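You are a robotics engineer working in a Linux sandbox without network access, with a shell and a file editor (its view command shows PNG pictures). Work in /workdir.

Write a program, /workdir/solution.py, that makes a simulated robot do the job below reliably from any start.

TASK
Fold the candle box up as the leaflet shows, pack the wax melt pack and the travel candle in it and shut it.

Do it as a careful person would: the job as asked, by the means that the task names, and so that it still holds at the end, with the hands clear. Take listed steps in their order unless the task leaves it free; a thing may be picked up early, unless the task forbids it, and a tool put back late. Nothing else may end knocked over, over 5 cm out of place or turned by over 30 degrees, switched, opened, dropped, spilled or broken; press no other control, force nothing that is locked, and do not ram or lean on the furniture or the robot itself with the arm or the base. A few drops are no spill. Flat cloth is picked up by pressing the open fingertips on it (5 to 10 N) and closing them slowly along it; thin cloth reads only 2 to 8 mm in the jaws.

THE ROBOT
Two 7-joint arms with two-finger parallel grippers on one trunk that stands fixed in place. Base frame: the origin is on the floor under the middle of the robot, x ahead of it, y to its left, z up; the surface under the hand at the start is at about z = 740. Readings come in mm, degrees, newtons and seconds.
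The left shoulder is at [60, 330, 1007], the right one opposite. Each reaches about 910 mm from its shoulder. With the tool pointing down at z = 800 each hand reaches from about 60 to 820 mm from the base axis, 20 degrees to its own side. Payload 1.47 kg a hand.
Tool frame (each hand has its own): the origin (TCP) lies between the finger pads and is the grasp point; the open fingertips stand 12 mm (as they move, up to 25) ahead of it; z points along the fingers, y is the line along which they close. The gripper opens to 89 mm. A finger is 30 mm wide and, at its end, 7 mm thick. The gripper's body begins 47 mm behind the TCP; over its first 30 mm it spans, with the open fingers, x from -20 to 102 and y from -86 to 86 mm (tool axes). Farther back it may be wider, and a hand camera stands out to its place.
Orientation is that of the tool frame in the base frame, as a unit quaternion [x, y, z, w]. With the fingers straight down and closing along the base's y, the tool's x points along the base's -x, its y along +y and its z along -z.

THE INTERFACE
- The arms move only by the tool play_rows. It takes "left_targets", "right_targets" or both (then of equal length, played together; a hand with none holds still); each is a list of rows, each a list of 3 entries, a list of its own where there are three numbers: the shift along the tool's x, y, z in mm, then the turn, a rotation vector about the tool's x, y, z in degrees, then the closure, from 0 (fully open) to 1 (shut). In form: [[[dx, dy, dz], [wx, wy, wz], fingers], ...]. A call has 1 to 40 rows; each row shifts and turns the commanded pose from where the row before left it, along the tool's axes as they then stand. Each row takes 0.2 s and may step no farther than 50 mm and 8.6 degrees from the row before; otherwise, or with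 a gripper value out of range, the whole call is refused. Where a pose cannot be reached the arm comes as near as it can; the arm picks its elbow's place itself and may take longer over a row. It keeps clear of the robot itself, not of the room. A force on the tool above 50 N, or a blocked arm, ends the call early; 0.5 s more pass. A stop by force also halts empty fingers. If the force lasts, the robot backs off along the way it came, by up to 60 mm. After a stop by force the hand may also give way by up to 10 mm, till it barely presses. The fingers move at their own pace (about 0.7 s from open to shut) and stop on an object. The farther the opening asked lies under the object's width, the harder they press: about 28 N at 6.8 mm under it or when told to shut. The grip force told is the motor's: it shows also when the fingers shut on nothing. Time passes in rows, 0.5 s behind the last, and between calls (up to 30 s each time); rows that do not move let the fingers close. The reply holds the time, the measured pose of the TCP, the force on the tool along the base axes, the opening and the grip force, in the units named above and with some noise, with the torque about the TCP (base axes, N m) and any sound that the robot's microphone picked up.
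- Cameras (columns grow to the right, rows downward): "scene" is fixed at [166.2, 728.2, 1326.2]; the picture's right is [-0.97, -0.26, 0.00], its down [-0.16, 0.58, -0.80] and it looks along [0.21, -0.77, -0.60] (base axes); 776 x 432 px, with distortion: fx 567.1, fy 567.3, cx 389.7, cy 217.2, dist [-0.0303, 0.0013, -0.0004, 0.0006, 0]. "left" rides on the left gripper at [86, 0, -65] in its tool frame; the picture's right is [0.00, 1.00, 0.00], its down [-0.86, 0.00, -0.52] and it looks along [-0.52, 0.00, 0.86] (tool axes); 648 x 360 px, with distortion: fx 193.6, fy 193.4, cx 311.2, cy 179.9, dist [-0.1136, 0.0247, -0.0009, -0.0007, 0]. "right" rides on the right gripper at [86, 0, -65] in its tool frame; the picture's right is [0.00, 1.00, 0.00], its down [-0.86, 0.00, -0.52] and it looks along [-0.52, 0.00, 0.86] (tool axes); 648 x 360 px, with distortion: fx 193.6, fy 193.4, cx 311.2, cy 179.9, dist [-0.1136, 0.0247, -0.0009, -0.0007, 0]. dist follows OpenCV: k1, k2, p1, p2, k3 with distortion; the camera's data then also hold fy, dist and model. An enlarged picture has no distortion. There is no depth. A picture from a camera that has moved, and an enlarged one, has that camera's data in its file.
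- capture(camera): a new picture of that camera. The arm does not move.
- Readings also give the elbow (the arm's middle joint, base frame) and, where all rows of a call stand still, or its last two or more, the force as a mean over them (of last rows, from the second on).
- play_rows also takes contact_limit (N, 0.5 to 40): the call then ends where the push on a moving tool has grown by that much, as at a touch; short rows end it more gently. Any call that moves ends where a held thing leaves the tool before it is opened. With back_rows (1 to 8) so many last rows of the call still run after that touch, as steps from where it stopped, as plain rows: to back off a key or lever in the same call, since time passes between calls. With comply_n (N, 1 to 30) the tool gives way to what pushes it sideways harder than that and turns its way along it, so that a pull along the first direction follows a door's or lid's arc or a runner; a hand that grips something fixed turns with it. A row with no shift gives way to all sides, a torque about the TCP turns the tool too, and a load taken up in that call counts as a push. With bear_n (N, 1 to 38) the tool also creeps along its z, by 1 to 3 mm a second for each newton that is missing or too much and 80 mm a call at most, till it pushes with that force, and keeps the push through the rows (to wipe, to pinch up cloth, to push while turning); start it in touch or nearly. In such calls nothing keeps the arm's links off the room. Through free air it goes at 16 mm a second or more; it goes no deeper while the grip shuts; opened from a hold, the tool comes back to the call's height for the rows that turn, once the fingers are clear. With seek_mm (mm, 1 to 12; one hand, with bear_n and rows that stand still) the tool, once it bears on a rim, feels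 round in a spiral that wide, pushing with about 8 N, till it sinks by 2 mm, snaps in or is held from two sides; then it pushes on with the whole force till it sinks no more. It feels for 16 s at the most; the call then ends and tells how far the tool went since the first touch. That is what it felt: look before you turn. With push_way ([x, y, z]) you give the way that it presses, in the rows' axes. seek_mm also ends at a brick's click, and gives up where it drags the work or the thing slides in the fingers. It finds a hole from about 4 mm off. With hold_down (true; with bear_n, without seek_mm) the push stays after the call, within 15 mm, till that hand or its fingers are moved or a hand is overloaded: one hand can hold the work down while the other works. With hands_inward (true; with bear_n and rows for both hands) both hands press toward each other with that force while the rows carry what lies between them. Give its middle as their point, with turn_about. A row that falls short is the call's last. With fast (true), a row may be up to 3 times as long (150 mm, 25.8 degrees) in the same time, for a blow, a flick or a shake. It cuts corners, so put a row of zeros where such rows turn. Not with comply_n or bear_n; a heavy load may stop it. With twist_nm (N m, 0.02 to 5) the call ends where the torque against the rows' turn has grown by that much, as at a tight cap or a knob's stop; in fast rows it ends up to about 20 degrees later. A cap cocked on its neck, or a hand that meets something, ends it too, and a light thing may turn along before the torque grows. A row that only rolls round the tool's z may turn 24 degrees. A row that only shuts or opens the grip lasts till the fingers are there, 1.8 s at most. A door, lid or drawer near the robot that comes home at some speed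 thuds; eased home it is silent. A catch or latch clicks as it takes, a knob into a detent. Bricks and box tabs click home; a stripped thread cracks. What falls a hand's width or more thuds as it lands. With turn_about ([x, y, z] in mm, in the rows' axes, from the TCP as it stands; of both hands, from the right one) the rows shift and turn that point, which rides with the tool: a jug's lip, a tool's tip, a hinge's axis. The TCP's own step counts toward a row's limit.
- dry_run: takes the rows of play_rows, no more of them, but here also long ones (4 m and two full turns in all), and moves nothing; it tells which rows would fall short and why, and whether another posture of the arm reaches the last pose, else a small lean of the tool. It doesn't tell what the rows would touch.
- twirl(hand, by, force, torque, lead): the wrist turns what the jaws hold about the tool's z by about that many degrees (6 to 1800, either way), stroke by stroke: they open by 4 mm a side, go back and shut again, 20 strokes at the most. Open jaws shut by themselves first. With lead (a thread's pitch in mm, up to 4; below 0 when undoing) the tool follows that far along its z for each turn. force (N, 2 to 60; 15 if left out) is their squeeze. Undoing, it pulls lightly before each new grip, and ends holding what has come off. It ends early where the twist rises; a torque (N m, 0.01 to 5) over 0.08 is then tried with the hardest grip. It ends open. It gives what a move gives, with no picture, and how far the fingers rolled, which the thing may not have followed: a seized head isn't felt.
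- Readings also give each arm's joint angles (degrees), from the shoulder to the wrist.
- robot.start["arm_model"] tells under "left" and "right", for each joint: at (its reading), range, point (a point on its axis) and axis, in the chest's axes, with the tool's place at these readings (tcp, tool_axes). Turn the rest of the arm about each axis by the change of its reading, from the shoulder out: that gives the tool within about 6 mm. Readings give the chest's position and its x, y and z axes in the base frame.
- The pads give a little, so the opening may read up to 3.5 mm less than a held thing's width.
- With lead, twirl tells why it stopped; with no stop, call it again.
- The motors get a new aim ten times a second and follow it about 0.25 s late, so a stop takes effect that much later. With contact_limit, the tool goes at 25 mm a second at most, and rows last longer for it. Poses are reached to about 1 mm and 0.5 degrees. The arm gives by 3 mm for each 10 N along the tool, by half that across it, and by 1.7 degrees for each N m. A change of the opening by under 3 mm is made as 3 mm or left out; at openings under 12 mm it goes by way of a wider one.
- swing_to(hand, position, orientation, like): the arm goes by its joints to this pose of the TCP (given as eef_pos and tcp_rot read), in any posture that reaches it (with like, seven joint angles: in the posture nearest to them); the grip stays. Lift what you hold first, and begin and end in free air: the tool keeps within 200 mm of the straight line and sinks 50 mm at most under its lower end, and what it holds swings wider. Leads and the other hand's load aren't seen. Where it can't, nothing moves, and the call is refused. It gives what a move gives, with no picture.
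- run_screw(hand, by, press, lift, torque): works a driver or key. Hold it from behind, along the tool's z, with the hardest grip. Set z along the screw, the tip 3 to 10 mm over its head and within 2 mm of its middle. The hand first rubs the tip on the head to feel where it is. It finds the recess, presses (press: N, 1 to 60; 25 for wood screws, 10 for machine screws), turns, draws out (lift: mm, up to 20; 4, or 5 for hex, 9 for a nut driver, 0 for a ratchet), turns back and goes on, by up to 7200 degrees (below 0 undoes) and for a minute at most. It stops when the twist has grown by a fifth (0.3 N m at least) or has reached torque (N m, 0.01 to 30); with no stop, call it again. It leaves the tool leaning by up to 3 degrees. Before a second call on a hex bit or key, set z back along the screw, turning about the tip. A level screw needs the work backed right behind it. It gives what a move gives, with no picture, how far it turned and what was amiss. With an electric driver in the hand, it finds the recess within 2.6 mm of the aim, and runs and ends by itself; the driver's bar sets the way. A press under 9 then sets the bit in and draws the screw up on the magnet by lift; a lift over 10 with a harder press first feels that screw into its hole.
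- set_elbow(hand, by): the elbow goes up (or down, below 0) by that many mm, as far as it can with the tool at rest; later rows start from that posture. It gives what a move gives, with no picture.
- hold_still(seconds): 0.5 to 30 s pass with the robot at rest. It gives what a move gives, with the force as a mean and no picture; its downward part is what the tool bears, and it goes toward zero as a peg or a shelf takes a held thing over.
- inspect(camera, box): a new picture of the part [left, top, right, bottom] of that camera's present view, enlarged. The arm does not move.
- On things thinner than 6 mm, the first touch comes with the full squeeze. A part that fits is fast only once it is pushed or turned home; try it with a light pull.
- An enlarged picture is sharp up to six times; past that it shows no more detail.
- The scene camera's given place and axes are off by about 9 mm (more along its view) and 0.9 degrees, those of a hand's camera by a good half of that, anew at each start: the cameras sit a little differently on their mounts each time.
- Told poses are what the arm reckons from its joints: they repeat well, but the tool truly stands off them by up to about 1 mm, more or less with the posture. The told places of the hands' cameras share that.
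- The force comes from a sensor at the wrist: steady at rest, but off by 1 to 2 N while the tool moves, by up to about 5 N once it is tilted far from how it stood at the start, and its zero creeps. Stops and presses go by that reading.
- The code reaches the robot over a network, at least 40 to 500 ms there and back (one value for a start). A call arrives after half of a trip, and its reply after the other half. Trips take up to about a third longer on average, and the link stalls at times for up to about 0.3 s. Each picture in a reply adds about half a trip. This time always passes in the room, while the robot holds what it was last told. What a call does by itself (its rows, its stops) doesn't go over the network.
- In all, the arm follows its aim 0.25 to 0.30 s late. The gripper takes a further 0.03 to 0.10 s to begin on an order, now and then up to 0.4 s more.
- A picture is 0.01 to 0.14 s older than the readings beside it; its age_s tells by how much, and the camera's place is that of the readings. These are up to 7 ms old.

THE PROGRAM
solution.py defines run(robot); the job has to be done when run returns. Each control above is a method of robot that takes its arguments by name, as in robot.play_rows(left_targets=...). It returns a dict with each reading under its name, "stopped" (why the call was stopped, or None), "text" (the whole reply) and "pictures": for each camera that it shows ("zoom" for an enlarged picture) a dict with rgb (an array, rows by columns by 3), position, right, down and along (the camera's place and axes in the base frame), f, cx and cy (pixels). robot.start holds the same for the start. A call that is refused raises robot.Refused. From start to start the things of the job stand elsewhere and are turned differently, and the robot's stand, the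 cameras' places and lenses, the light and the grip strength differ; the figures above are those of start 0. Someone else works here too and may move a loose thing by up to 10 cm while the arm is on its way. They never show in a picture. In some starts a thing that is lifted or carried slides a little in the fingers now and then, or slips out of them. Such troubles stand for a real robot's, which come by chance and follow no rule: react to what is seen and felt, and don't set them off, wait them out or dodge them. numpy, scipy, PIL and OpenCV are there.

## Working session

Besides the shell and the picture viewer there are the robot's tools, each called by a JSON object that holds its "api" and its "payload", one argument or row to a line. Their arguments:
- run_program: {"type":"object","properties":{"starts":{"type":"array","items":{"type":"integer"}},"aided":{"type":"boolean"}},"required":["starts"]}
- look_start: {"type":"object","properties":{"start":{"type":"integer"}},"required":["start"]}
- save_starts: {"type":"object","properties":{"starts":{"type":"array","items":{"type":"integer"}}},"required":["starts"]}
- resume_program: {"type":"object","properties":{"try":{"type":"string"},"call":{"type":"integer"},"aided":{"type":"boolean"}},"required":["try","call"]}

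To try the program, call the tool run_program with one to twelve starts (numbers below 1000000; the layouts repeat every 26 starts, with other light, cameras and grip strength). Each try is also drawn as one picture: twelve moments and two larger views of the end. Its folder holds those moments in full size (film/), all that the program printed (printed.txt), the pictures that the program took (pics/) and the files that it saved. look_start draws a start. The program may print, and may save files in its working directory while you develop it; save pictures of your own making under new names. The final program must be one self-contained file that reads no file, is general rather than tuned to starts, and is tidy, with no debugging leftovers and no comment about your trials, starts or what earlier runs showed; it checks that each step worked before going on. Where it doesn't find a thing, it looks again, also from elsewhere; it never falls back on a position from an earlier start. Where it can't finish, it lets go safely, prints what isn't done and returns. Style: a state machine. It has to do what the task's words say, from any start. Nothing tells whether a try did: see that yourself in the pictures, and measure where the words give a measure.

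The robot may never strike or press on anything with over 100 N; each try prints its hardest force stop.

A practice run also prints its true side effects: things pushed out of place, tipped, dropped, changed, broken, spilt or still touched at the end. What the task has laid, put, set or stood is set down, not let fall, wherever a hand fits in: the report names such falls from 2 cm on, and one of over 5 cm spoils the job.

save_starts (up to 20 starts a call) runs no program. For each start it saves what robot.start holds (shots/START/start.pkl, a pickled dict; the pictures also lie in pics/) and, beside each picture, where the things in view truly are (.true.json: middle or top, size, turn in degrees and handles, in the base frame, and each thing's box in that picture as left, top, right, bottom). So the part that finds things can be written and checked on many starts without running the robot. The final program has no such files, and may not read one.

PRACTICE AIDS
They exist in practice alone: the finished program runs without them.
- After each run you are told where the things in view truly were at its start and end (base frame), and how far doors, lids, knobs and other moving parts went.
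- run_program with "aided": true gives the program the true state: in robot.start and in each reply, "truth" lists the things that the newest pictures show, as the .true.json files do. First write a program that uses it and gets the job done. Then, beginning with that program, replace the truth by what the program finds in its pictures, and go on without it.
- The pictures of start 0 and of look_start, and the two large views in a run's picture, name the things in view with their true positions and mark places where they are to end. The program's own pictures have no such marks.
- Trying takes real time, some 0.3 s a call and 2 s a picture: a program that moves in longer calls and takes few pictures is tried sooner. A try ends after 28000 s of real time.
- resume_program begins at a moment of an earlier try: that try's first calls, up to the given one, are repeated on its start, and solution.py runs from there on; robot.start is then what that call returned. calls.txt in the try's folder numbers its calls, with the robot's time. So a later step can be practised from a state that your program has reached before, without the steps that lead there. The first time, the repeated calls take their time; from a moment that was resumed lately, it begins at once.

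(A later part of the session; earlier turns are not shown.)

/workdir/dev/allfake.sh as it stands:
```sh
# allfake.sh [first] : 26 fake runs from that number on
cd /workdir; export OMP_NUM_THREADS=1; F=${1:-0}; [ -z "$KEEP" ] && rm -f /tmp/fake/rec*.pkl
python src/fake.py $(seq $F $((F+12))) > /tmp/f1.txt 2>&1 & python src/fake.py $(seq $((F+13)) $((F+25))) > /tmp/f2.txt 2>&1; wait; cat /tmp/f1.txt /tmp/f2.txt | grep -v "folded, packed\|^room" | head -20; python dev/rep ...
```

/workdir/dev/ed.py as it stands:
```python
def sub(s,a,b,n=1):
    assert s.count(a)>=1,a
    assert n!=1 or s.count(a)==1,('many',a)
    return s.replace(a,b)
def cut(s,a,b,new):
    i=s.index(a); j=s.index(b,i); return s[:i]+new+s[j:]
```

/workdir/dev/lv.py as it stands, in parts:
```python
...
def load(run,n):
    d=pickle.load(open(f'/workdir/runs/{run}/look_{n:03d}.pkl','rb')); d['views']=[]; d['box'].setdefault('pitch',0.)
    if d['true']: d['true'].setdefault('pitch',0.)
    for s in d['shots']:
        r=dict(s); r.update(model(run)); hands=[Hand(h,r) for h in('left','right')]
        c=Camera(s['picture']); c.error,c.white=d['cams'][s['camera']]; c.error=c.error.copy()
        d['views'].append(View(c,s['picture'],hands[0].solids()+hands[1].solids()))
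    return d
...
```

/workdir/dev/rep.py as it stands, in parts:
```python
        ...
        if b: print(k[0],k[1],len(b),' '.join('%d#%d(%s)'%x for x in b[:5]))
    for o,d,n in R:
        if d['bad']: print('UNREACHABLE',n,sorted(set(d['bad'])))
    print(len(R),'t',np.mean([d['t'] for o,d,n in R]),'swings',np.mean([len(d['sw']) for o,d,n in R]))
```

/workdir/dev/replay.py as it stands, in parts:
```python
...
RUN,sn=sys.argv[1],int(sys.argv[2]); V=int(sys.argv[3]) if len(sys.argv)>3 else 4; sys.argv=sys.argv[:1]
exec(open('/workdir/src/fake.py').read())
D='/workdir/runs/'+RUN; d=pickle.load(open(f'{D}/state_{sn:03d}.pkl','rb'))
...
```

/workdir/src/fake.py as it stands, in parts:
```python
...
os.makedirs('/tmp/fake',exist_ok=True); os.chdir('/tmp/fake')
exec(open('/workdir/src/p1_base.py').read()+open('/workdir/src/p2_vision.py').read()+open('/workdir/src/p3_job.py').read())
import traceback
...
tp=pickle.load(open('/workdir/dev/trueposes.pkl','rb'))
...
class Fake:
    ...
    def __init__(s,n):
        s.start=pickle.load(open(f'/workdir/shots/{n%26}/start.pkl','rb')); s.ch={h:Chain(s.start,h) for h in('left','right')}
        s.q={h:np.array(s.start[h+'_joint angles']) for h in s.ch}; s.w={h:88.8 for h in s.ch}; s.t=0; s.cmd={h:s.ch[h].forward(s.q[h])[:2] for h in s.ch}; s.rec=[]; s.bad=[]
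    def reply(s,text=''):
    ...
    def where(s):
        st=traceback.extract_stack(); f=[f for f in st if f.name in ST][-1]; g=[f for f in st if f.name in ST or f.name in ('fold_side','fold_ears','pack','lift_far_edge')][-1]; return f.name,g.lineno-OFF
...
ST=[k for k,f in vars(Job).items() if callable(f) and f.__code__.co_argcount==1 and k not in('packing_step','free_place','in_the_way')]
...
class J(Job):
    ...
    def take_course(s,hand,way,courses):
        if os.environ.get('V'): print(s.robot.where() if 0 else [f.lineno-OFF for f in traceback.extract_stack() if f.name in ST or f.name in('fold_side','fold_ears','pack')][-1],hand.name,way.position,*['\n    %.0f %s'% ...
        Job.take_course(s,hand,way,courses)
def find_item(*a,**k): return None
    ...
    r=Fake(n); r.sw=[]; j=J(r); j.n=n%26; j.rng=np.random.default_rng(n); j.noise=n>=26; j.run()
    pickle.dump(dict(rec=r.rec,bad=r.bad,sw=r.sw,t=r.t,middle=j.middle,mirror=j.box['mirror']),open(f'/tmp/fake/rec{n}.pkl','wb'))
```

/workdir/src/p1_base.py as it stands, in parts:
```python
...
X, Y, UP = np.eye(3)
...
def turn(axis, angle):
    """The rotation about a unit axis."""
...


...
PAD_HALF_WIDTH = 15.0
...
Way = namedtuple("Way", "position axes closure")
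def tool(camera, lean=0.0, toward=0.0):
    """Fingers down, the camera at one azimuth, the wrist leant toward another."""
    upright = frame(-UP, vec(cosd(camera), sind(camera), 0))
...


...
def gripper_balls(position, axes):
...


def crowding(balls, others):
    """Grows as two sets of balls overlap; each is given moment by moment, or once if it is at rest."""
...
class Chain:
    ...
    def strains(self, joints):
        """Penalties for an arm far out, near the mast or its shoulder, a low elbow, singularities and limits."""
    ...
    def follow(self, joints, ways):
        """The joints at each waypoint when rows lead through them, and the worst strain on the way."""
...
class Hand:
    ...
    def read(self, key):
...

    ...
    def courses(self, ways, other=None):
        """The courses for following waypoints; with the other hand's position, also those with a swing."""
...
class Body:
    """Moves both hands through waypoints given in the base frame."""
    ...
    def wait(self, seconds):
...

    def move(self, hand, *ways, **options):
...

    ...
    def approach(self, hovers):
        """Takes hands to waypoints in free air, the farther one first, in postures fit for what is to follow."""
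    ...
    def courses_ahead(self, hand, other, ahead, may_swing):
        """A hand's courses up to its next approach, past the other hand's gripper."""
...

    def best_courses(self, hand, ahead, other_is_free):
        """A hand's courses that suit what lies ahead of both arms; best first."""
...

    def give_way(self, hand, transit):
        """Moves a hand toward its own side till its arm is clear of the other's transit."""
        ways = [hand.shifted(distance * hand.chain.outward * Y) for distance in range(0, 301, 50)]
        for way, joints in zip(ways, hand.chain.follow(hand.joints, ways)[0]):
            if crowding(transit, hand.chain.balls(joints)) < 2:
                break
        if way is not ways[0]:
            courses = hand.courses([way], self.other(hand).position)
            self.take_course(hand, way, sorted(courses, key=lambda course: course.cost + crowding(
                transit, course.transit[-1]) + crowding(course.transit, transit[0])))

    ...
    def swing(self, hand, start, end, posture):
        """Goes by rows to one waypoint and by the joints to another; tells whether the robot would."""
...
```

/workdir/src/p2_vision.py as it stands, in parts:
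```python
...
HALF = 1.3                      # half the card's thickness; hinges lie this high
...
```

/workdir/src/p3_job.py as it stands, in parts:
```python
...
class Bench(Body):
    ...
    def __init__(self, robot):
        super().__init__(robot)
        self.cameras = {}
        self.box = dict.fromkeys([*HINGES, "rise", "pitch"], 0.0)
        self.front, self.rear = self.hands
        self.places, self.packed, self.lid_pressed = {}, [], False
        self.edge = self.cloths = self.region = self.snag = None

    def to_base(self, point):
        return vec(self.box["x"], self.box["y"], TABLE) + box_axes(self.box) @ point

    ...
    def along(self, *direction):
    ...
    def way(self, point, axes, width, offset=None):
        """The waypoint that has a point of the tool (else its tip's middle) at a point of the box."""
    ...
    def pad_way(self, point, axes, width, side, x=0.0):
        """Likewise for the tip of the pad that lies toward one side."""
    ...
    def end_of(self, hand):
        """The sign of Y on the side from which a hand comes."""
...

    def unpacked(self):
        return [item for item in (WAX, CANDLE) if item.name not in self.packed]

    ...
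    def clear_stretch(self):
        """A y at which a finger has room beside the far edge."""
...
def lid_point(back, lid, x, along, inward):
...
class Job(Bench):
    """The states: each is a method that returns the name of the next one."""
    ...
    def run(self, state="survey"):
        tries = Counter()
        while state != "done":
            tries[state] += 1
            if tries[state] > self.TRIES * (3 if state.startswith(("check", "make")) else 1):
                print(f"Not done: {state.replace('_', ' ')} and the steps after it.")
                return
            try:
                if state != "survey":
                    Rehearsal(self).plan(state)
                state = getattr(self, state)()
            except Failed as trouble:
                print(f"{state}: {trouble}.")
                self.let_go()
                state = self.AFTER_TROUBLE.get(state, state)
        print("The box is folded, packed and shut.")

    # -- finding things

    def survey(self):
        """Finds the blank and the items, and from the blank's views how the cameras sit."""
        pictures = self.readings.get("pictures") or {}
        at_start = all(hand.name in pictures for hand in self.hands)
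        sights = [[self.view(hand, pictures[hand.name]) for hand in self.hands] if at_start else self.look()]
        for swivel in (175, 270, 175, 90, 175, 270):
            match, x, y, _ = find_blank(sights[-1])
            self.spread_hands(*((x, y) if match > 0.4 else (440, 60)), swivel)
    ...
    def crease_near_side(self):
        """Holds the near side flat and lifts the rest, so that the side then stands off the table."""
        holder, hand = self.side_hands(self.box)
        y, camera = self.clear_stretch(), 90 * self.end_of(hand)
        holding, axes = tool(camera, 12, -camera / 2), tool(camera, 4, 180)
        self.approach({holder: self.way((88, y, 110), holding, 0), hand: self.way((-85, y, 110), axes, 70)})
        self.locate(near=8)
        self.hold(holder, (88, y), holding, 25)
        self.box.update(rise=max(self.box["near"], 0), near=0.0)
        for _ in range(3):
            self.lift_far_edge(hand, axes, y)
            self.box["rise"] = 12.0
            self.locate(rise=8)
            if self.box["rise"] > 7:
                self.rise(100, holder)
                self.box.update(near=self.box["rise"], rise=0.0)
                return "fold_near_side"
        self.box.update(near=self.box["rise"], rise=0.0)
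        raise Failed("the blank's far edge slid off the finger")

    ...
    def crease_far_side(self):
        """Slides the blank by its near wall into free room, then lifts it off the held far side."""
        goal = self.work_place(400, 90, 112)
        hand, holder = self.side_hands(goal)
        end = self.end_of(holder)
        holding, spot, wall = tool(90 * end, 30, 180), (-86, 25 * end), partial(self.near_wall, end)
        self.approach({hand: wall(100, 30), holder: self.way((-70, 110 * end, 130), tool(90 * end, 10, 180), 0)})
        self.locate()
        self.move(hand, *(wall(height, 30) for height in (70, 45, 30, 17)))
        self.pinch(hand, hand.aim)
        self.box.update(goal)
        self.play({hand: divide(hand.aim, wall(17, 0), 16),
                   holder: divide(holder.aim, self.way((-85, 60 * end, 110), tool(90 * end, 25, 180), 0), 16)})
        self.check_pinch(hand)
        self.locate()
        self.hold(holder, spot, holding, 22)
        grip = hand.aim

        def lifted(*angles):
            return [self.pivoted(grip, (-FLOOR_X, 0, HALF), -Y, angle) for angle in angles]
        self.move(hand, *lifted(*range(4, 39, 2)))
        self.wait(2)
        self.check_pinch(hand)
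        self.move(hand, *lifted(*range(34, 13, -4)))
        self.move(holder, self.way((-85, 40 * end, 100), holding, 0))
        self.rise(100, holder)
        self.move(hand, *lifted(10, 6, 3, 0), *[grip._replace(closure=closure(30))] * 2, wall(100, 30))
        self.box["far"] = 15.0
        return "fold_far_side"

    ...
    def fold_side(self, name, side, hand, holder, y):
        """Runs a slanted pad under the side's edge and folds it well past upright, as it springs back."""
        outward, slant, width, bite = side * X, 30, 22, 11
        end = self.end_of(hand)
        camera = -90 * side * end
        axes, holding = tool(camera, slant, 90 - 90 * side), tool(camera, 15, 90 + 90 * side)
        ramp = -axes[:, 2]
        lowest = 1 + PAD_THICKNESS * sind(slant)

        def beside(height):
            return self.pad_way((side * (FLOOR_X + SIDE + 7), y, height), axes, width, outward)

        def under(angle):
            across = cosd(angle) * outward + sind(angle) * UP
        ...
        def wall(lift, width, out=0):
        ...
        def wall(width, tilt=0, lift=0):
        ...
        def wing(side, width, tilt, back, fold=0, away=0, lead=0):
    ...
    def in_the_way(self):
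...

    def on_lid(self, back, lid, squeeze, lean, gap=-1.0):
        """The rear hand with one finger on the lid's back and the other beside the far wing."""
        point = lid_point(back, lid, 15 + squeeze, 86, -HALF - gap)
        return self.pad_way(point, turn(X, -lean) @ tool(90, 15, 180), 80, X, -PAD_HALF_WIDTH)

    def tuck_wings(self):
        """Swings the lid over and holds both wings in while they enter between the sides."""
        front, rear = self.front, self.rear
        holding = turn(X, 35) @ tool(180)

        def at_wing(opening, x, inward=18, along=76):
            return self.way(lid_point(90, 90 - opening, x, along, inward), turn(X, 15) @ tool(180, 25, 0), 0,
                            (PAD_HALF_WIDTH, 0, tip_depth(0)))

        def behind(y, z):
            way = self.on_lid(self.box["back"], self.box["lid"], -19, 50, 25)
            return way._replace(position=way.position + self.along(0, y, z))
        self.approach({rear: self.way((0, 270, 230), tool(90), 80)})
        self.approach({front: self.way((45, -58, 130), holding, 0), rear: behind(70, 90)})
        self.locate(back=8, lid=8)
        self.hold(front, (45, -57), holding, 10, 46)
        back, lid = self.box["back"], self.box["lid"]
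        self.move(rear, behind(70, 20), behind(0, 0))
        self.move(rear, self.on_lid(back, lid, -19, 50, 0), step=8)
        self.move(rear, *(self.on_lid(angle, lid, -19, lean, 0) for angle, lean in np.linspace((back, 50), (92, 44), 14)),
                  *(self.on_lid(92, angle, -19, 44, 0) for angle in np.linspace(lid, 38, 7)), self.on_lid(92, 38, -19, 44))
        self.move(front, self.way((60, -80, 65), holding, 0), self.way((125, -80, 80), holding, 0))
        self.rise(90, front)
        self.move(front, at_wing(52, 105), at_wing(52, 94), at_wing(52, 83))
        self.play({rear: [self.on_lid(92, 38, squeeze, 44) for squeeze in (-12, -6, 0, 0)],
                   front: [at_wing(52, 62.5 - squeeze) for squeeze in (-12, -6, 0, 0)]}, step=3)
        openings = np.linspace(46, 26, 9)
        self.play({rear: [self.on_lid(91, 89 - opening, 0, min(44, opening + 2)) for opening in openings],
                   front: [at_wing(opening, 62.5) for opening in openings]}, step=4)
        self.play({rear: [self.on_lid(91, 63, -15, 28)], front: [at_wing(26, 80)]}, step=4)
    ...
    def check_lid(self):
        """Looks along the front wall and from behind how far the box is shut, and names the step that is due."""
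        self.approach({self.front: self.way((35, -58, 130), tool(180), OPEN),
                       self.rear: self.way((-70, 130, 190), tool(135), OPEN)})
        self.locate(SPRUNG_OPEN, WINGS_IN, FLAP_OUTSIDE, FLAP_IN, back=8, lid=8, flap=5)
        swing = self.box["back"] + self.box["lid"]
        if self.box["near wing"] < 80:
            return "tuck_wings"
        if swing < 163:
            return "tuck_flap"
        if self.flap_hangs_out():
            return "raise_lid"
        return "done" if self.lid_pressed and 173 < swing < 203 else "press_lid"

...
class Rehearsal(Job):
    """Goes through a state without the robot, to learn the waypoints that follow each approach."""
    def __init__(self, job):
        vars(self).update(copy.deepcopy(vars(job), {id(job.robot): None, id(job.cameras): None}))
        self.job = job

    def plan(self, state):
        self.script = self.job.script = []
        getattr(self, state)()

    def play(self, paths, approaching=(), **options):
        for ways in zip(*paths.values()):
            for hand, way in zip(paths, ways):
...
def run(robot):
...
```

```bash
cd /workdir; cp src/p3_job.py dev/p3_before_075.py; cat > /tmp/e.py <<'E'
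exec(open('/workdir/dev/ed.py').read())
p='/workdir/src/p3_job.py'; s=open(p).read()
s=cut(s,'    def on_lid(','    def tuck_wings','''    def on_lid(self, back, lid, squeeze, lean, gap=-1.0, along=86):
        """The rear hand with one finger on the lid's back and the other beside the far wing."""
        point = lid_point(back, lid, 15 + squeeze, along, -HALF - gap)
        return self.pad_way(point, turn(X, -lean) @ tool(90, 15, 180), 80, X, -PAD_HALF_WIDTH)

''')
s=cut(s,'''        back, lid = self.box["back"], self.box["lid"]
        self.move(rear, behind(70, 20)''','''        self.move(front, self.way((60, -80, 65), holding''','''        sprung, upright, over = (self.box["back"], self.box["lid"], 50), (92, self.box["lid"], 44), (92, 40, 44)
        self.move(rear, behind(70, 20), behind(0, 0))
        self.move(rear, self.on_lid(*sprung[:2], -19, 50, 0, 92), step=8)
        self.move(rear, *(self.on_lid(back, lid, -19, lean, 0, 92)
                          for back, lid, lean in (*np.linspace(sprung, upright, 14), *np.linspace(upright, over, 7))))
        self.wait(6)
        self.move(rear, self.on_lid(92, 38, -19, 44), step=2)
''')
s=sub(s,'''            way = self.on_lid(self.box["back"], self.box["lid"], -19, 50, 25)''','''            way = self.on_lid(self.box["back"], self.box["lid"], -19, 50, 25, 92)''')
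s=sub(s,'''        if self.box["near wing"] < 80:
            return "tuck_wings"''','''        if self.box["near wing"] < 80:
            return "make_room" if self.in_the_way() else "tuck_wings"''')
open(p,'w').write(s)
E
python /tmp/e.py; export OMP_NUM_THREADS=1; (V=3 STOP=crease_far_side python src/fake.py 43 33 > /tmp/a.txt 2>&1 &  V=3 STOP=pack_wax python src/fake.py 50 > /tmp/b.txt 2>&1; wait); cat /tmp/a.txt; echo; cat /tmp/b.txt
```

```text
-827 right [541. -89. 960.] 
    1 None
-827 left [541. 241. 960.] 
    1 None
-827 right [496. -44. 900.] 
    1 None
-827 left [496. 196. 900.] 
    1 None
268 left [579.  50. 869.] 
    7 None
268 right [405.  90. 874.] 
    24 [ -7.  -8.  28. 129.   8.  46. -60.] 
    27 [-19.  -9.  39. 129.  11.  46. -62.] 
    27 [-58. -28.  73. 127.  37.  55. -81.]
411 left [529.  45. 864.] 
    8 [ 15.  13. -10. 102.  -0.  80.  81.] 
    8 [ 22.  20. -19.  93.   4.  83.  78.] 
    8 [13. 19. -8. 93.  0. 83. 81.]
411 right [374.  74. 867.] 
    2 None
The box is folded, packed and shut.
-827 right [465. -75. 960.] 
    12 None 
    20 [-68. -36.  81. 106.  36.  82.   0.] 
    21 [-72. -34.  81.  91.  34.  94.   5.]
-827 left [465. 255. 960.] 
    12 [-15. -14.  23. 121.   6.  71.   1.] 
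    12 [-45.  -9.  27. 107.   4.  81. -24.] 
    12 [-29. -16.  36. 121.  10.  72.  -3.]
-827 right [420. -30. 900.] 
    0 None
-827 left [420. 210. 900.] 
    0 None
268 left [404. 160. 869.] 
    13 [ 17. -14.   0. 132.   2.  65. 121.] 
    13 [ 10. -14.  13. 134.   6.  64. 124.] 
    13 [ 23. -14.   1. 134.   3.  63. 127.]
268 right [232. 112. 874.] 
    8 [-42. -30.  71. 128.  41.  58. -97.] 
    11 [-29. -18.  62. 129.  28.  51. -87.] 
    13 [  9. -49.  44. 152.  41.  61. -78.]
411 left [362. 130. 864.] 
    11 None 
    16 [  4. -20.  -3. 138.   4.  76. 106.] 
    16 [ 25. -21. -22. 138.  -3.  76. 112.]
411 right [213.  78. 867.] 
    55 None 
    65 [ 18. -71.  53. 164.  41.  52. -71.]
The box is folded, packed and shut.

-827 right [599. -96. 960.] 
    8 None
-827 left [599. 234. 960.] 
    7 None
-827 right [554. -51. 900.] 
    2 None
-827 left [554. 189. 900.] 
    2 None
268 right [625.  19. 869.] 
    20 None 
    26 [ 32.  21.  -5.  91.   5.  71. 148.] 
    26 [ 34.  26.  -3.  84.   5.  71. 151.]
268 left [476. 117. 874.] 
    22 [ 110.   34. -111.  129.   47.   70. -145.] 
    22 [  83.   33.  -89.  112.   48.   73. -144.] 
    24 [  82.   46.  -95.  110.   59.   83. -150.]
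411 right [596.  68. 864.] 
    107 None 
    121 [ 28.  25.  -8.  85.  16.  79. 138.] 
    121 [ 28.  25.  -8.  85.  15.  80. 138.]
411 left [469. 160. 867.] 
    100 [ 108.   61. -119.  147.   81.   74. -172.] 
    110 [ 117.   51. -122.  149.   75.   63. -170.] 
    111 [ 116.   50. -122.  148.   75.   62. -170.]
362 right [594.  18. 850.] 
    13 None 
    27 [ 30.  28.  -7.  82.  16.  79. 142.] 
    27 [ 30.  28.  -7.  82.  16.  79. 142.]
362 left [673. 119. 894.] 
    183 [134. -53. -84. 106. -49.  94. 116.] 
    187 [137. -66. -77. 105. -58. 104. 123.] 
    202 [133. -37. -93. 108. -36.  84. 107.]
362 right [467. 112. 864.] 
    139 [ 37.  14.  -8. 104.  -9.  58. -22.] 
    139 [ 47.  15. -19. 104.  -6.  57. -24.] 
    139 [ 47.  26.   5.  87. -14.  68.   1.]
411 left [557. 113. 867.] 
    28 None 
    42 [135. -60. -96.  77. -42. 116. 126.] 
    50 [168. -67. -98.  54. -45. 119. 139.]
411 right [400. 102. 864.] 
    32 None 
    38 [ 14.   9.  50. 115. -25.  55. -14.] 
    38 [ 12. -19.  27. 141.  -1.  44. -52.]
442 right [444. -11. 874.] 
    23 [ 57.  11.  -8. 109.  10.  53. 133.] 
    23 [ 40.  11.  10. 109.   6.  53. 136.] 
    23 [ 72.  12. -25. 109.  14.  54. 130.]
442 left [373. 213. 875.] 
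    17 None 
    25 [125. -40. -92. 109. -41.  75. 136.] 
    25 [ 41. -27. -18. 144.  -9.  62. 119.]
442 left [442. 258. 874.] 
    6 None
442 right [371.  34. 875.] 
    5 None
483 left [418. 312. 848.] 
    20 [ 69. -61. -70. 139. -29.  67.  22.] 
    20 [ 78. -56. -71. 138. -27.  60.  27.] 
    27 [ 84. -72. -72. 136. -42.  69.  39.]
483 right [363. 104. 873.] 
    12 None
520 right [367. 162. 871.] 
    23 None 
    29 [-25. -14.  81. 134.  13.  20.  99.] 
    32 [  7. -27.  43. 152.  34.  22.  73.]
534 left [475. 270. 870.] 
    7 [ 34. -11. -41. 129.  -8.  60.  -3.] 
    7 [ 34. -11. -41. 129.  -8.  60.  -3.] 
    7 [ 20.  -9. -28. 129.  -5.  60.  -6.]
534 right [440.  10. 922.] 
    5 None
534 left [424. 240. 882.] 
    0 None
575 right [ 440. -119. 1001.] 
    6 [ -7. -11.  33. 111.   6.  78. 115.] 
    6 [  3.   9.  41. 106.  -7.  67. 137.] 
    6 [ 11.  -9.  17. 111.   3.  78. 117.]
576 left [422. 202. 891.] 
    2 None
585 right [587. -69. 994.] 
    21 [18. 15. -9. 93. 49. 81. -7.] 
    22 [ 35.  17. -30.  93.  54.  85. -10.] 
    23 [ 7. 15.  4. 94. 46. 79. -6.]
594 right [ 391.  -17. 1001.] 
    14 [ 7. 17. 26. 84.  9. 68. 29.] 
    14 [  3. -18.  29. 122.  27.  64.  22.] 
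    17 [ 18. -16.  17. 122.  23.  62.  26.]
The box is folded, packed and shut.
```

```bash
cd /workdir; cat > dev/dbg.py <<'E'
"dbg.py N STATE : cost breakdown of the plans in one state of a fake run"
import sys,os
N,STATE=sys.argv[1:3]; sys.argv=sys.argv[:1]
exec(open('/workdir/src/fake.py').read())
oc=Body.best_courses
def bc(self,hand,ahead,free):
    r=oc(self,hand,ahead,free)
    if self.robot.where()[0]==STATE:
        other=self.other(hand); ah=list(takewhile(lambda m: hand.name not in m.approaching,ahead)); ways=[m.ways[hand.name] for m in ah]
        grip=np.array([gripper_balls(*m.ways[other.name][:2]) for m in ah]); theirs=self.courses_ahead(other,hand,ahead,free)
        print(hand.name,ways[0].position,'now',hand.joints,'box',round(self.box['x']),round(self.box['y']),round(self.box['yaw']))
        for c in r[:int(os.environ.get('K',4))]:
            q=c.swing.posture if c.swing else hand.joints
            q=hand.chain.follow(q,[c.swing.end if c.swing else hand.aim,ways[0]])[0][-1]
            path,_=hand.chain.follow(q,ways); S=np.max([hand.chain.strains(p) for p in path],axis=0)
            t=min(theirs,key=lambda t:t.cost+crowding(c.limbs,t.limbs))
            print('  %.0f'%c.cost,'S' if c.swing else '-',q,'strain',S,'grip %.0f their %.0f limbs %.0f'%(crowding(c.limbs,grip),t.cost,crowding(c.limbs,t.limbs)))
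    return r
Body.best_courses=bc
os.environ['STOP']=os.environ.get('STOP') or ST[ST.index(STATE)+1]
n=int(N); r=Fake(n); r.sw=[]; j=J(r); j.n=n%26; j.rng=np.random.default_rng(n); j.noise=n>=26; j.run()
E
export OMP_NUM_THREADS=1; (STOP=crease_far_side K=7 python dev/dbg.py 50 fold_near_side > /tmp/a.txt 2>&1 & STOP=fold_near_side K=7 python dev/dbg.py 50 crease_near_side >/tmp/b.txt 2>&1; wait); cat /tmp/b.txt /tmp/a.txt; (STOP=crease_far_side python dev/dbg.py 33 fold_near_side > /tmp/a.txt 2>&1 & STOP=fold_near_side python dev/dbg.py 43 crease_near_side >/tmp/b.txt 2>&1; wait); cat /tmp/a.txt /tmp/b.txt; python -c "
import pickle; tp=pickle.load(open('dev/trueposes.pkl','rb'))
print(' '.join('%d:(%.0f,%.0f,%.0f)'%(i,*tp[i][0][:2],tp[i][1]%360) for i in range(26)))"
```

```text
right [625.  19. 869.] now [ 22.  22.   8.  99.  -4.  59. 122.] box 554 69 148
  20 - [ 28.  47.   4.  65.   1.  70. 153.] strain [0. 0. 0. 3. 7. 0. 1.] grip 0 their 7 limbs 0
  26 S [ 33.  47.  -3.  65.   6.  71. 150.] strain [0. 0. 0. 3. 7. 0. 0.] grip 0 their 7 limbs 0
  26 S [ 32.  47.  -3.  65.   6.  70. 150.] strain [0. 0. 0. 3. 7. 0. 0.] grip 0 their 7 limbs 0
  27 S [ 41.  48. -17.  65.  17.  72. 145.] strain [0. 0. 0. 3. 7. 0. 0.] grip 0 their 7 limbs 0
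  27 S [ 41.  48. -18.  65.  18.  72. 145.] strain [0. 0. 0. 3. 7. 0. 0.] grip 0 their 7 limbs 0
  28 S [ 47.  50. -28.  64.  26.  74. 141.] strain [0. 0. 0. 4. 7. 0. 0.] grip 0 their 7 limbs 0
  28 S [ 47.  50. -29.  64.  26.  74. 141.] strain [0. 0. 0. 4. 7. 0. 0.] grip 0 their 7 limbs 0
left [476. 117. 874.] now [ 83.  46. -83. 110.  49.  72.  73.] box 554 69 148
  22 S [ 106.   35.  -89.  129.   56.   58. -137.] strain [0. 0. 0. 0. 0. 0. 0.] grip 0 their 15 limbs 0
  22 S [ 106.   38.  -90.  128.   59.   61. -139.] strain [0. 0. 0. 0. 0. 0. 0.] grip 0 their 15 limbs 0
  24 S [ 105.   53.  -94.  127.   70.   73. -144.] strain [0. 0. 0. 2. 0. 0. 0.] grip 0 their 15 limbs 0
  25 S [ 104.   55.  -95.  127.   71.   74. -145.] strain [0. 0. 0. 2. 0. 0. 0.] grip 0 their 15 limbs 0
  27 S [121. -24. -96. 132. -23.  40. -82.] strain [0. 0. 0. 0. 4. 0. 0.] grip 0 their 15 limbs 0
  39 S [ 125.  -15. -100.  133.   -8.   38.  -92.] strain [ 0.  0.  0.  0. 12.  0.  0.] grip 0 their 15 limbs 0
  40 S [ 100.   81. -104.  126.   86.   99. -149.] strain [ 0.  0.  0. 13.  0.  0.  0.] grip 0 their 15 limbs 0
The box is folded, packed and shut.
right [596.  68. 864.] now [ 29.  47.   4.  61.   1.  75. 153.] box 553 72 148
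  107 - [ 28.  54.   8.  53.   7.  80. 153.] strain [ 0.  0.  0.  5. 11.  0.  0.] grip 0 their 83 limbs 0
  121 S [ 34.  54.  -4.  53.  17.  81. 150.] strain [ 0.  0.  0.  5. 11.  0.  0.] grip 0 their 83 limbs 0
  121 S [ 34.  54.  -4.  53.  17.  81. 150.] strain [ 0.  0.  0.  5. 11.  0.  0.] grip 0 their 83 limbs 0
  122 S [ 39.  55. -15.  52.  25.  82. 146.] strain [ 0.  0.  0.  5. 11.  0.  0.] grip 0 their 83 limbs 0
  122 S [ 39.  55. -15.  52.  25.  82. 146.] strain [ 0.  0.  0.  5. 11.  0.  0.] grip 0 their 83 limbs 0
  122 S [ 26.  54.  13.  53.   3.  79. 155.] strain [ 0.  0.  0.  5. 11.  0.  1.] grip 0 their 83 limbs 0
  122 S [ 25.  54.  13.  53.   3.  79. 155.] strain [ 0.  0.  0.  5. 11.  0.  1.] grip 0 their 83 limbs 0
left [469. 160. 867.] now [ 101.   34.  -81.  131.   59.   53. -140.] box 553 72 148
  100 S [ 118.   68. -100.  149.   99.   64. -162.] strain [ 0. 12.  0.  6.  0.  0. 25.] grip 0 their 24 limbs 0
  110 S [ 121.   53.  -99.  148.   94.   50. -164.] strain [ 0.  0.  0.  2.  0.  0. 63.] grip 0 their 24 limbs 0
  111 S [ 121.   52.  -99.  148.   94.   50. -164.] strain [ 0.  0.  0.  2.  0.  0. 64.] grip 0 their 24 limbs 0
  282 S [ -59.  -51.   81.  148.   93.   48. -164.] strain [ 0.  0.  0.  2.  0.  0. 69.] grip 0 their 24 limbs 0
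  284 - [ 130.   24. -102.  149.   81.   23. -162.] strain [  0.   0.   0.   0.  24.   6. 244.] grip 0 their 24 limbs 0
  287 S [ -58.  -50.   81.  148.   93.   48. -164.] strain [ 0.  0.  0.  2.  0.  0. 72.] grip 0 their 24 limbs 0
  640 S [ -49.  -22.   77.  149.   79.   21. -162.] strain [  0.   0.   0.   0.  28.   8. 283.] grip 0 their 24 limbs 0
The box is folded, packed and shut.
left [362. 130. 864.] now [ 20.  -8.   5. 138.   4.  53. 128.] box 319 139 -164
  11 - [ 22.  -4.   6. 138.  13.  57. 126.] strain [0. 0. 0. 0. 0. 0. 0.] grip 0 their 11 limbs 0
  16 S [ 16.  -4.  12. 138.  13.  57. 125.] strain [0. 0. 0. 0. 0. 0. 0.] grip 0 their 11 limbs 0
  16 S [ 38.  -4. -10. 138.  12.  57. 126.] strain [0. 0. 0. 0. 0. 0. 0.] grip 0 their 11 limbs 0
  16 S [ 16.  -4.  12. 138.  13.  57. 125.] strain [0. 0. 0. 0. 0. 0. 0.] grip 0 their 11 limbs 0
right [213.  78. 867.] now [-29. -41.  96. 133.  60.  45. -77.] box 319 139 -164
  55 - [ -7. -58.  89. 143.  53.  38. -62.] strain [ 0. 40.  0.  3.  3.  1.  0.] grip 0 their 0 limbs 0
  65 S [ -7. -54.  89. 144.  49.  35. -59.] strain [ 0. 33.  0.  2.  3.  2.  0.] grip 0 their 0 limbs 0
The box is folded, packed and shut.
left [579.  50. 869.] now [ 60.   3. -43. 126.   2.  52. 105.] box 496 76 166
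  7 - [ 54.  36. -34.  89.  22.  66.  91.] strain [0. 0. 0. 1. 1. 0. 0.] grip 4 their 1 limbs 0
right [405.  90. 874.] now [ 46.  14. -13. 111.   4.  55. 121.] box 496 76 166
  24 S [ 12.  18.  41. 119. -26.  39.  -6.] strain [0. 0. 0. 0. 0. 0. 0.] grip 0 their 10 limbs 1
  27 S [  4.  21.  51. 118. -32.  41.  -2.] strain [0. 0. 0. 0. 0. 0. 0.] grip 0 their 10 limbs 1
  27 S [-61. -41. 105. 117.  49.  49. -57.] strain [0. 0. 0. 1. 0. 0. 0.] grip 0 their 10 limbs 1
  28 S [-67. -30. 114. 118.  35.  42. -48.] strain [0. 0. 0. 0. 0. 0. 0.] grip 0 their 10 limbs 1
The box is folded, packed and shut.
0:(325,135,188) 1:(428,170,177) 2:(404,38,15) 3:(426,49,174) 4:(485,121,358) 5:(420,140,208) 6:(455,-68,144) 7:(319,143,194) 8:(436,-4,170) 9:(362,-7,165) 10:(365,159,211) 11:(427,68,184) 12:(351,173,188) 13:(384,93,174) 14:(449,88,192) 15:(452,96,164) 16:(500,71,168) 17:(496,76,166) 18:(400,144,157) 19:(326,112,214) 20:(422,12,5) 21:(457,13,164) 22:(498,96,147) 23:(359,74,172) 24:(554,69,148) 25:(381,40,19)
```

```bash
cd /workdir; cat > /tmp/e.py <<'E'
exec(open('/workdir/dev/ed.py').read())
p='/workdir/src/fake.py'; s=open(p).read()
s=sub(s,"        Job.take_course(s,hand,way,courses)","        s.robot.costs.append((s.robot.where()[0],hand.name[0].upper(),courses[0].cost,courses[0].swing is not None))\n        Job.take_course(s,hand,way,courses)")
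s=sub(s,"s.rec=[]; s.bad=[]","s.rec=[]; s.bad=[]; s.costs=[]")
s=sub(s,"dict(rec=r.rec,","dict(costs=r.costs,rec=r.rec,")
s=sub(s,"    pickle.dump(","    if os.environ.get('C'): print(n,' '.join('%s%s%.0f%s'%(c[0][0]+c[0].split('_')[-2][0] if '_' in c[0] else '',c[1],c[2],'*'*c[3]) for c in r.costs if c[0]!='survey'))\n    pickle.dump(")
open(p,'w').write(s)
p='/workdir/dev/rep.py'; s=open(p).read()
s=sub(s,"    for o,d,n in R:\n        if d['bad']","    print('COSTS',' '.join('%d#%d(%s %s)'%(c,n,st,h) for c,n,st,h in sorted([(c[2],n,c[0],c[1]) for o,d,n in R for c in d['costs'] if c[2]>60])[::-1][:12]))\n    for o,d,n in R:\n        if d['bad']")
open(p,'w').write(s)
E
python /tmp/e.py; sed -i 's/cut -c1-170/cut -c1-420/' dev/allfake.sh; export OMP_NUM_THREADS=1
cat > dev/some.sh <<'E'
# some.sh N... : fake runs in two halves, costs printed
cd /workdir; export OMP_NUM_THREADS=1 C=1; rm -f /tmp/fake/rec*.pkl
A=$(echo "$@" | tr ' ' '\n' | awk 'NR%2'); B=$(echo "$@" | tr ' ' '\n' | awk 'NR%2==0')
python src/fake.py $A > /tmp/f1.txt 2>&1 & python src/fake.py $B > /tmp/f2.txt 2>&1; wait; cat /tmp/f1.txt /tmp/f2.txt | grep -v "folded, packed\|^room" | sort -n; python dev/rep.py | cut -c1-300
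E
time STOP=fold_front_ears sh dev/some.sh 32 48 50 31 36 45 33 26 43 47 35 34
```

```text
26 cnL7 cnR8* fnL10 fnR33 cfL16* cfR10 ffL1 ffR1
31 cnL8 cnR9* fnL31 fnR34* ffL41* ffR42* cfL18 cfR19* ffL14 ffR15
32 cnR9 cnL8* fnR21 fnL22 cfR31* cfL25 ffR13 ffL15
33 cnL13* cnR8* fnL11 fnR55 cfL23* cfR18 ffL7 ffR7
34 cnR9 cnL7* fnR13 fnL25* cfR20* cfL15 ffR11 ffL13
35 cnR8 cnL8* fnR12 fnL24* cfR13* cfL7 ffR15 ffL17
36 cnL14* cnR8* fnL25 fnR30* cfL18* cfR13 ffL5 ffR5
43 cnL7 cnR24* fnL8* fnR2 cfL13* cfR8 ffL11 ffR12
45 cnL9 cnR8* fnL32 fnR33 cfL12* cfR6 ffL3 ffR3
47 cnR8 cnL9* fnR9 fnL39* cfR0 cfL37* cfR17* ffL11 ffR12
48 cnR16 cnL16* fnR63 fnL65* cfR4 cfL56* cfR15* ffL5 ffR5
50 cnR20 cnL22* fnR107 fnL100* cfR13 cfL183* cfR139* ffL28 ffR32
survey wall 2 17#31(:-827) 17#47(:-827)
crease_near_side gap 1 2#43(fore-flan:268)
fold_near_side lim 3 2#50(L7:414) 8#35(L4:411) 9#32(L7:414)
fold_near_side j4 1 7#35(L:411)
fold_near_side mast 3 -3#33(R:415) -2#26(R:415) 13#31(R:414)
crease_far_side lim 1 -1#50(L1:362)
fold_far_side lim 1 11#50(L1:411)
COSTS 18746#32(survey R) 8472#47(survey R) 6292#34(survey R) 1099#31(survey R) 183#50(crease_far_side L) 142#35(survey R) 139#50(crease_far_side R) 107#50(fold_near_side R) 100#50(fold_near_side L) 65#35(survey L) 64#48(fold_near_side L) 62#48(fold_near_side R)
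12 t 163.26666666666668 swings 3.4166666666666665
real	1m2.580s
user	2m2.272s
sys	0m0.553s
```

```bash
cd /workdir; cat > /tmp/e.py <<'E'
exec(open('/workdir/dev/ed.py').read())
p='/workdir/src/p3_job.py'; s=open(p).read()
s=sub(s,'''    def unpacked(self):''','''    def camera_along(self, end):
        """The azimuth toward one end of the box, unless the camera would then face the robot."""
        return 90 * end if self.along(0, end, 0)[0] > -0.38 else -90 * end

    def unpacked(self):''')
s=sub(s,'''        y, camera = self.clear_stretch(), 90 * self.end_of(hand)
        holding, axes = tool(camera, 12, -camera / 2), tool(camera, 4, 180)''','''        y, end = self.clear_stretch(), self.end_of(hand)
        holding, axes = tool(self.camera_along(end), 12, -45 * end), tool(90 * end, 4, 180)''')
s=sub(s,'''        camera = -90 * side * end
        axes, holding = tool(camera, slant, 90 - 90 * side), tool(camera, 15, 90 + 90 * side)''','''        axes = tool(self.camera_along(-side * end), slant, 90 - 90 * side)
        holding = tool(-90 * side * end, 15, 90 + 90 * side)''')
open(p,'w').write(s)
E
python /tmp/e.py;  STOP=fold_front_ears sh dev/some.sh 32 48 50 31 36 45; STOP=crease_near_side V=3 python src/fake.py 32 47 31
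```

```text
31 cnL3 cnR3 fnL35 fnR40* ffL36* ffR30 cfL18 cfR19* ffL14 ffR15
32 cnR4 cnL4 fnR34 fnL32* cfR38* cfL32 ffR17 ffL18
36 cnL11* cnR5 fnL29 fnR37* cfL27* cfR22* ffL4 ffR5
45 cnL8 cnR13 fnL36 fnR41* cfL29* cfR23 ffL4 ffR4
48 cnR17 cnL16* fnR24 fnL32* cfR4 cfL26* cfR15* ffL5 ffR5
50 cnR14 cnL15 fnR58 fnL33* cfR13 cfL190* cfR181* ffL43* ffR31
survey wall 1 17#31(:-827)
fold_near_side lim 1 7#32(L7:418)
fold_near_side self 1 25#48(Llink:418)
crease_far_side lim 1 -4#50(L1:366)
COSTS 18746#32(survey R) 1099#31(survey R) 190#50(crease_far_side L) 180#50(crease_far_side R)
6 t 166.10000000000002 swings 3.3333333333333335
-827 right [ 500. -233.  960.] 
    18746 None 
    66030 [ -5. -25.  13. 112.   6.  93.   3.] 
    66030 [-17. -27.  22. 112.  10.  94.  -1.]
-827 left [500.  97. 960.] 
    18 None 
    23 [ 37.  -9.  -8. 108.  -1.  80.  24.] 
    23 [ 27.  -9.   1. 108.   0.  80.  23.]
-827 right [ 455. -188.  900.] 
    11 None
-827 left [455.  52. 900.] 
    7 None
The box is folded, packed and shut.
-827 right [ 502. -152.  960.] 
    8473 None 
    31381 [ -2. -24.  14. 117.   6.  87.   6.] 
    31382 [-57. -44.  47. 115.  31.  97. -20.]
-827 left [502. 178. 960.] 
    0 None
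-827 right [ 457. -107.  900.] 
    0 None
-827 left [457. 133. 900.] 
    0 None
The box is folded, packed and shut.
-827 right [465. -75. 960.] 
    1100 None 
    3912 [ 10. -12.  13. 105.   3.  87.  17.] 
    3912 [ -6. -13.  27. 105.   6.  87.  15.]
-827 left [465. 255. 960.] 
    0 None
-827 right [420. -30. 900.] 
    0 None
-827 left [420. 210. 900.] 
    0 None
The box is folded, packed and shut.
```

```bash
cd /workdir; export OMP_NUM_THREADS=1; (STOP=fold_far_side K=6 python dev/dbg.py 50 crease_far_side > /tmp/a.txt 2>&1 & STOP=crease_far_side K=4 python dev/dbg.py 32 fold_near_side >/tmp/b.txt 2>&1; wait); cat /tmp/a.txt /tmp/b.txt; python - <<'E'
import pickle
st=pickle.load(open('/workdir/shots/0/start.pkl','rb'))
for h in('left','right'): print(st['arm_model'][h]['range'])
E
cat dev/armfit.py | sed -n 1,40p
```

```text
left [673. 119. 894.] now [116.  45. -92. 145.  95.  43.  12.] box 550 69 146
  190 S [ 179.  -62. -127.   47.  -45.   96.   91.] strain [ 0.  0.  0.  5. 14.  0. 95.] grip 0 their 12 limbs 0
  233 S [ 180.  -61. -130.   48.  -42.   95.   91.] strain [  0.   0.   0.   5.  14.   0. 104.] grip 0 their 12 limbs 0
  623 S [ 30.  54. -22.  49.  14.  89.  70.] strain [ 0.  0.  0.  3. 14.  0.  0.] grip 271 their 23 limbs 81
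  663 S [ 25.  53. -11.  50.   6.  88.  73.] strain [ 0.  0.  0.  3. 14.  0.  0.] grip 138 their 12 limbs 25
  781 S [ 34.  55. -31.  49.  22.  90.  67.] strain [ 0.  0.  0.  4. 14.  0.  0.] grip 452 their 27 limbs 178
  947 S [19. 52.  1. 50. -4. 88. 77.] strain [ 0.  0.  0.  3. 13.  0.  0.] grip 60 their 12 limbs 2
right [467. 112. 864.] now [ 24.  46.   7.  69.   8.  72. 150.] box 550 69 146
  181 S [ 52.  30.  -2.  94. -12.  56.   2.] strain [0. 0. 0. 1. 0. 0. 0.] grip 0 their 168 limbs 0
  181 S [ 61.  31. -12.  94.  -6.  55.  -2.] strain [0. 0. 0. 1. 0. 0. 0.] grip 0 their 168 limbs 0
  181 S [ 47.  30.   4.  94. -16.  56.   4.] strain [0. 0. 0. 1. 1. 0. 0.] grip 0 their 168 limbs 0
  181 S [ 61.  31. -13.  94.  -5.  55.  -3.] strain [0. 0. 0. 1. 0. 0. 0.] grip 0 their 168 limbs 0
  181 S [ 41.  31.  12.  93. -21.  57.   7.] strain [0. 0. 0. 1. 1. 0. 0.] grip 0 their 168 limbs 0
  181 S [ 38.  31.  15.  93. -23.  58.   8.] strain [0. 0. 0. 1. 1. 0. 0.] grip 0 their 168 limbs 0
The box is folded, packed and shut.
right [500. -77. 864.] now [ 50.  18. -30. 109.  14.  58. 142.] box 457 -70 142
  34 - [ 48.  21. -26. 109.  25.  62. 137.] strain [0. 0. 0. 0. 0. 0. 0.] grip 0 their 34 limbs 0
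  39 S [ 43.  20. -20. 109.  23.  61. 139.] strain [0. 0. 0. 0. 0. 0. 0.] grip 0 their 34 limbs 0
  39 S [ 30.  19.  -6. 110.  18.  60. 142.] strain [0. 0. 0. 0. 0. 0. 0.] grip 0 their 34 limbs 0
  39 S [ 55.  22. -35. 109.  29.  63. 135.] strain [0. 0. 0. 0. 0. 0. 0.] grip 0 their 34 limbs 0
left [383.  27. 867.] now [ 50.   6.  -7. 136.  16.  30.  83.] box 457 -70 142
  32 S [124. -59. -81. 149. -96.  53. 158.] strain [ 0.  0.  0.  4.  0.  0. 19.] grip 0 their 0 limbs 0
  32 S [124. -59. -81. 149. -96.  53. 158.] strain [ 0.  0.  0.  4.  0.  0. 19.] grip 0 their 0 limbs 0
  58 - [ 31.  -7.   9. 157. -22.  -0. 114.] strain [ 0.  0.  0.  0. 32. 11.  0.] grip 0 their 0 limbs 0
  62 S [-14. -12.  67. 154.  48.   3.  60.] strain [ 0.  0.  0.  0. 34.  9.  0.] grip 0 their 0 limbs 0
The box is folded, packed and shut.
[[-175.0, 175.0], [-116.0, 118.0], [-175.0, 175.0], [-3.0, 181.0], [-175.0, 175.0], [-95.0, 178.0], [-175.0, 175.0]]
[[-175.0, 175.0], [-116.0, 118.0], [-175.0, 175.0], [-3.0, 181.0], [-175.0, 175.0], [-95.0, 178.0], [-175.0, 175.0]]
import sys; sys.path.insert(0,'/workdir/dev')
from lv import *
D=pickle.load(open('/workdir/dev/probes.pkl','rb'))
def extra(run,qL,qR):
    d=pickle.load(open(f'/workdir/runs/{run}/look_001.pkl','rb')); r=dict(d['shots'][0]); r.update(model(run))
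    return (True,[Chain(r,'left').forward(vec(*qL)),Chain(r,'right').forward(vec(*qR))])
D+=[extra('073_start174',[-29.6,22.1,63.5,119.4,-17.9,66.8,111.4],[56.9,24.6,20.4,106.1,-40.5,60.3,32.1]),extra('073_start174',[-31.6,18.9,66.9,112.5,-14.2,75.4,109],[57.1,24.2,20.7,105.7,-40,61.2,31.9]),extra('073_start166',[24.7,10.8,-0.5,143.2,0.2,24.9,24.1],[-62.1,-24.3,127.8,130.7,28.6,8.4,94])]
hit=np.array([d[0] for d in D])
def parts(f,s):
    p,R,P,A=f; up=unit(P[2]-P[1]); fore=A[4]*np.sign(A[4]@(P[5]-P[3])); bend=P[5]-fore*(fore@(P[5]-P[3])); z=R[:,2]; B=[]
    def cap(a,b,r,tag,n=6):
        for t in np.linspace(0,1,n): B.append((*(a+t*(b-a)),r,tag))
    cap(P[1]-s*85*A[1],P[1]-s*85*A[1]+115*up,50,0); cap(P[1]+60*up,P[2],50,1); cap(P[3]-s*25*A[3],P[3]+s*50*A[3],48,2,3)
    cap(P[3]+s*70*A[3],P[5]-190*fore+s*60*A[3],36,3); cap(P[5]-200*fore,P[5]-90*fore,42,4)
    cap(P[5]-80*fore+s*35*A[5],P[5]+s*45*A[5],32,5); cap(P[5]+s*20*A[5],P[5]-s*20*A[5],38,6,3)
    top=p-z*((p-P[5])@z); cap(top+10*z*-1,p-150*z,40,7); cap(P[5]-s*20*A[5],top,38,6,3)
    for x,y,zz,r in((0,22,-130,33),(0,-22,-130,33),(0,22,-75,33),(0,-22,-75,33),(-38,0,-100,22),(60,0,-82,20),(93,0,-82,22),(0,45,-42,18),(0,-45,-42,18)): B.append((*(p+R@(x,y,zz)),r,8))
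    return np.array(B)
N='shoulder upper elbow plate fore link5 link6 flange gripper'.split()
def gap(d):
    a,b=parts(d[1][0],1),parts(d[1][1],-1); G=np.linalg.norm(a[:,None,:3]-b[None,:,:3],axis=2)-a[:,None,3]-b[None,:,3]+1000*((a[:,None,4]==8)&(b[None,:,4]==8))
    i,j=np.unravel_index(G.argmin(),G.shape); return G[i,j],tuple(sorted((N[int(a[i,4])],N[int(b[j,4])])))
if __name__=='__main__':
    g=[gap(d) for d in D]; v=np.array([x[0] for x in g]); print(hit.sum(),np.percentile(v[hit],[0,2,10,50,90,98,100]),np.percentile(v[~hit],[0,2,10,50])); print(g[-3:])
    for k in sorted({x[1] for x in g}):
        m=np.array([x[1]==k for x in g])
        if (m&hit).sum(): print(k,(m&hit).sum(),np.percentile(v[m&hit],[0,10,50,90,100]),'free min',v[m&~hit].min().round() if (m&~hit).any() else '')
```

```bash
cd /workdir; cat > /tmp/e.py <<'E'
exec(open('/workdir/dev/ed.py').read())
p='/workdir/src/p3_job.py'; s=open(p).read()
s=cut(s,'    def camera_along','    def unpacked','')
s=sub(s,'tool(self.camera_along(end), 12, -45 * end)','tool(90 * end + self.turned, 12, -45 * end)')
s=sub(s,'tool(self.camera_along(-side * end), slant','tool(self.turned - 90 * side * end, slant')
s=sub(s,'''        self.edge = self.cloths = self.region = self.snag = None
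''','''        self.edge = self.cloths = self.region = self.snag = None
        self.turned = 0
''')
s=sub(s,'''                if state != "survey":
                    Rehearsal(self).plan(state)
''','''                if state != "survey":
                    self.rehearse(state)
''')
s=sub(s,'''    # -- finding things
''','''    def rehearse(self, state):
        """Learns a state's waypoints. At the near side the hand is turned round if that is much easier."""
        self.turned = 0
        self.script = Rehearsal(self).plan(state)
        if state.endswith("near_side"):
            self.turned = 180
            script = Rehearsal(self).plan(state)
            if self.effort(script) + 15 < self.effort(self.script):
                self.script = script
            else:
                self.turned = 0

    # -- finding things
''')
s=sub(s,'''        self.job = job

    def plan(self, state):
        self.script = self.job.script = []
        getattr(self, state)()
''','''
    def plan(self, state):
        self.script = []
        getattr(self, state)()
        return self.script
''')
s=sub(s,'''        self.approach({hand: wall(100, 30), holder: self.way((-70, 110 * end, 130), tool(90 * end, 10, 180), 0)})
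''','''        outward = holder.chain.outward
        self.approach({hand: wall(100, 30),
                       holder: Way(self.to_base(155 * UP) + (90, 150 * outward, 0), tool(90 * outward, 10), 1.0)})
''')
open(p,'w').write(s)
p='/workdir/src/p1_base.py'; s=open(p).read()
s=sub(s,'''    def give_way(''','''    def effort(self, script):
        """The least cost of a script that begins with an approach of both hands."""
        return self.best_courses(self.right, [script[0]._replace(approaching=()), *script[1:]], True)[0].cost

    def give_way(''')
open(p,'w').write(s)
E
python /tmp/e.py; grep -n "Rehearsal\|\.job" src/dev_tail.py src/p3_job.py; STOP=fold_front_ears sh dev/some.sh 32 48 50 31 36 45 33 26 43 47 35 34
```

```text
src/p3_job.py:218:        self.script = Rehearsal(self).plan(state)
src/p3_job.py:221:            script = Rehearsal(self).plan(state)
src/p3_job.py:894:class Rehearsal(Job):
26 cnL7 cnR8* fnL10 fnR33 cfL15* cfR10 ffL1 ffR1
31 cnL8 cnR9* fnL31 fnR34* ffL41* ffR42* cfL18 cfR18* ffL12 ffR13
32 cnR9 cnL8* fnR21 fnL22 cfR13* cfL7 ffR11 ffL12
33 cnL13* cnR8* fnL11 fnR55 cfL23* cfR17 ffL7 ffR7
34 cnR9 cnL7* fnR13 fnL25* cfR21* cfL15 ffR12 ffL13
35 cnR8 cnL8* fnR12 fnL24* cfR13* cfL7 ffR15 ffL17
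36 cnL14* cnR8* fnL25 fnR30* cfL18* cfR13 ffL5 ffR5
43 cnL7 cnR24* fnL8* fnR2 cfL13* cfR7 ffL11 ffR12
45 cnL9 cnR8* fnL32 fnR33 cfL12* cfR6 ffL3 ffR3
47 cnR8 cnL9* fnR9 fnL39* cfL36* cfR14* ffL19 ffR20*
48 cnR16 cnL16* fnR22 fnL22 cfL22* cfR14* ffL5 ffR6
50 cnR20 cnL22* fnR27 fnL26 cfL35* cfR24 ffL29 ffR33
survey wall 2 17#31(:-831) 17#47(:-831)
crease_near_side gap 1 2#43(fore-flan:281)
fold_near_side lim 2 8#35(L4:426) 9#32(L7:429)
fold_near_side j4 1 7#35(L:426)
fold_near_side self 1 24#48(Llink:429)
fold_near_side mast 3 -3#33(R:430) -2#26(R:430) 13#31(R:429)
fold_far_side lim 1 10#50(L1:426)
COSTS 18746#32(survey R) 8472#47(survey R) 6292#34(survey R) 1099#31(survey R) 142#35(survey R) 65#35(survey L)
12 t 162.35 swings 3.25
```

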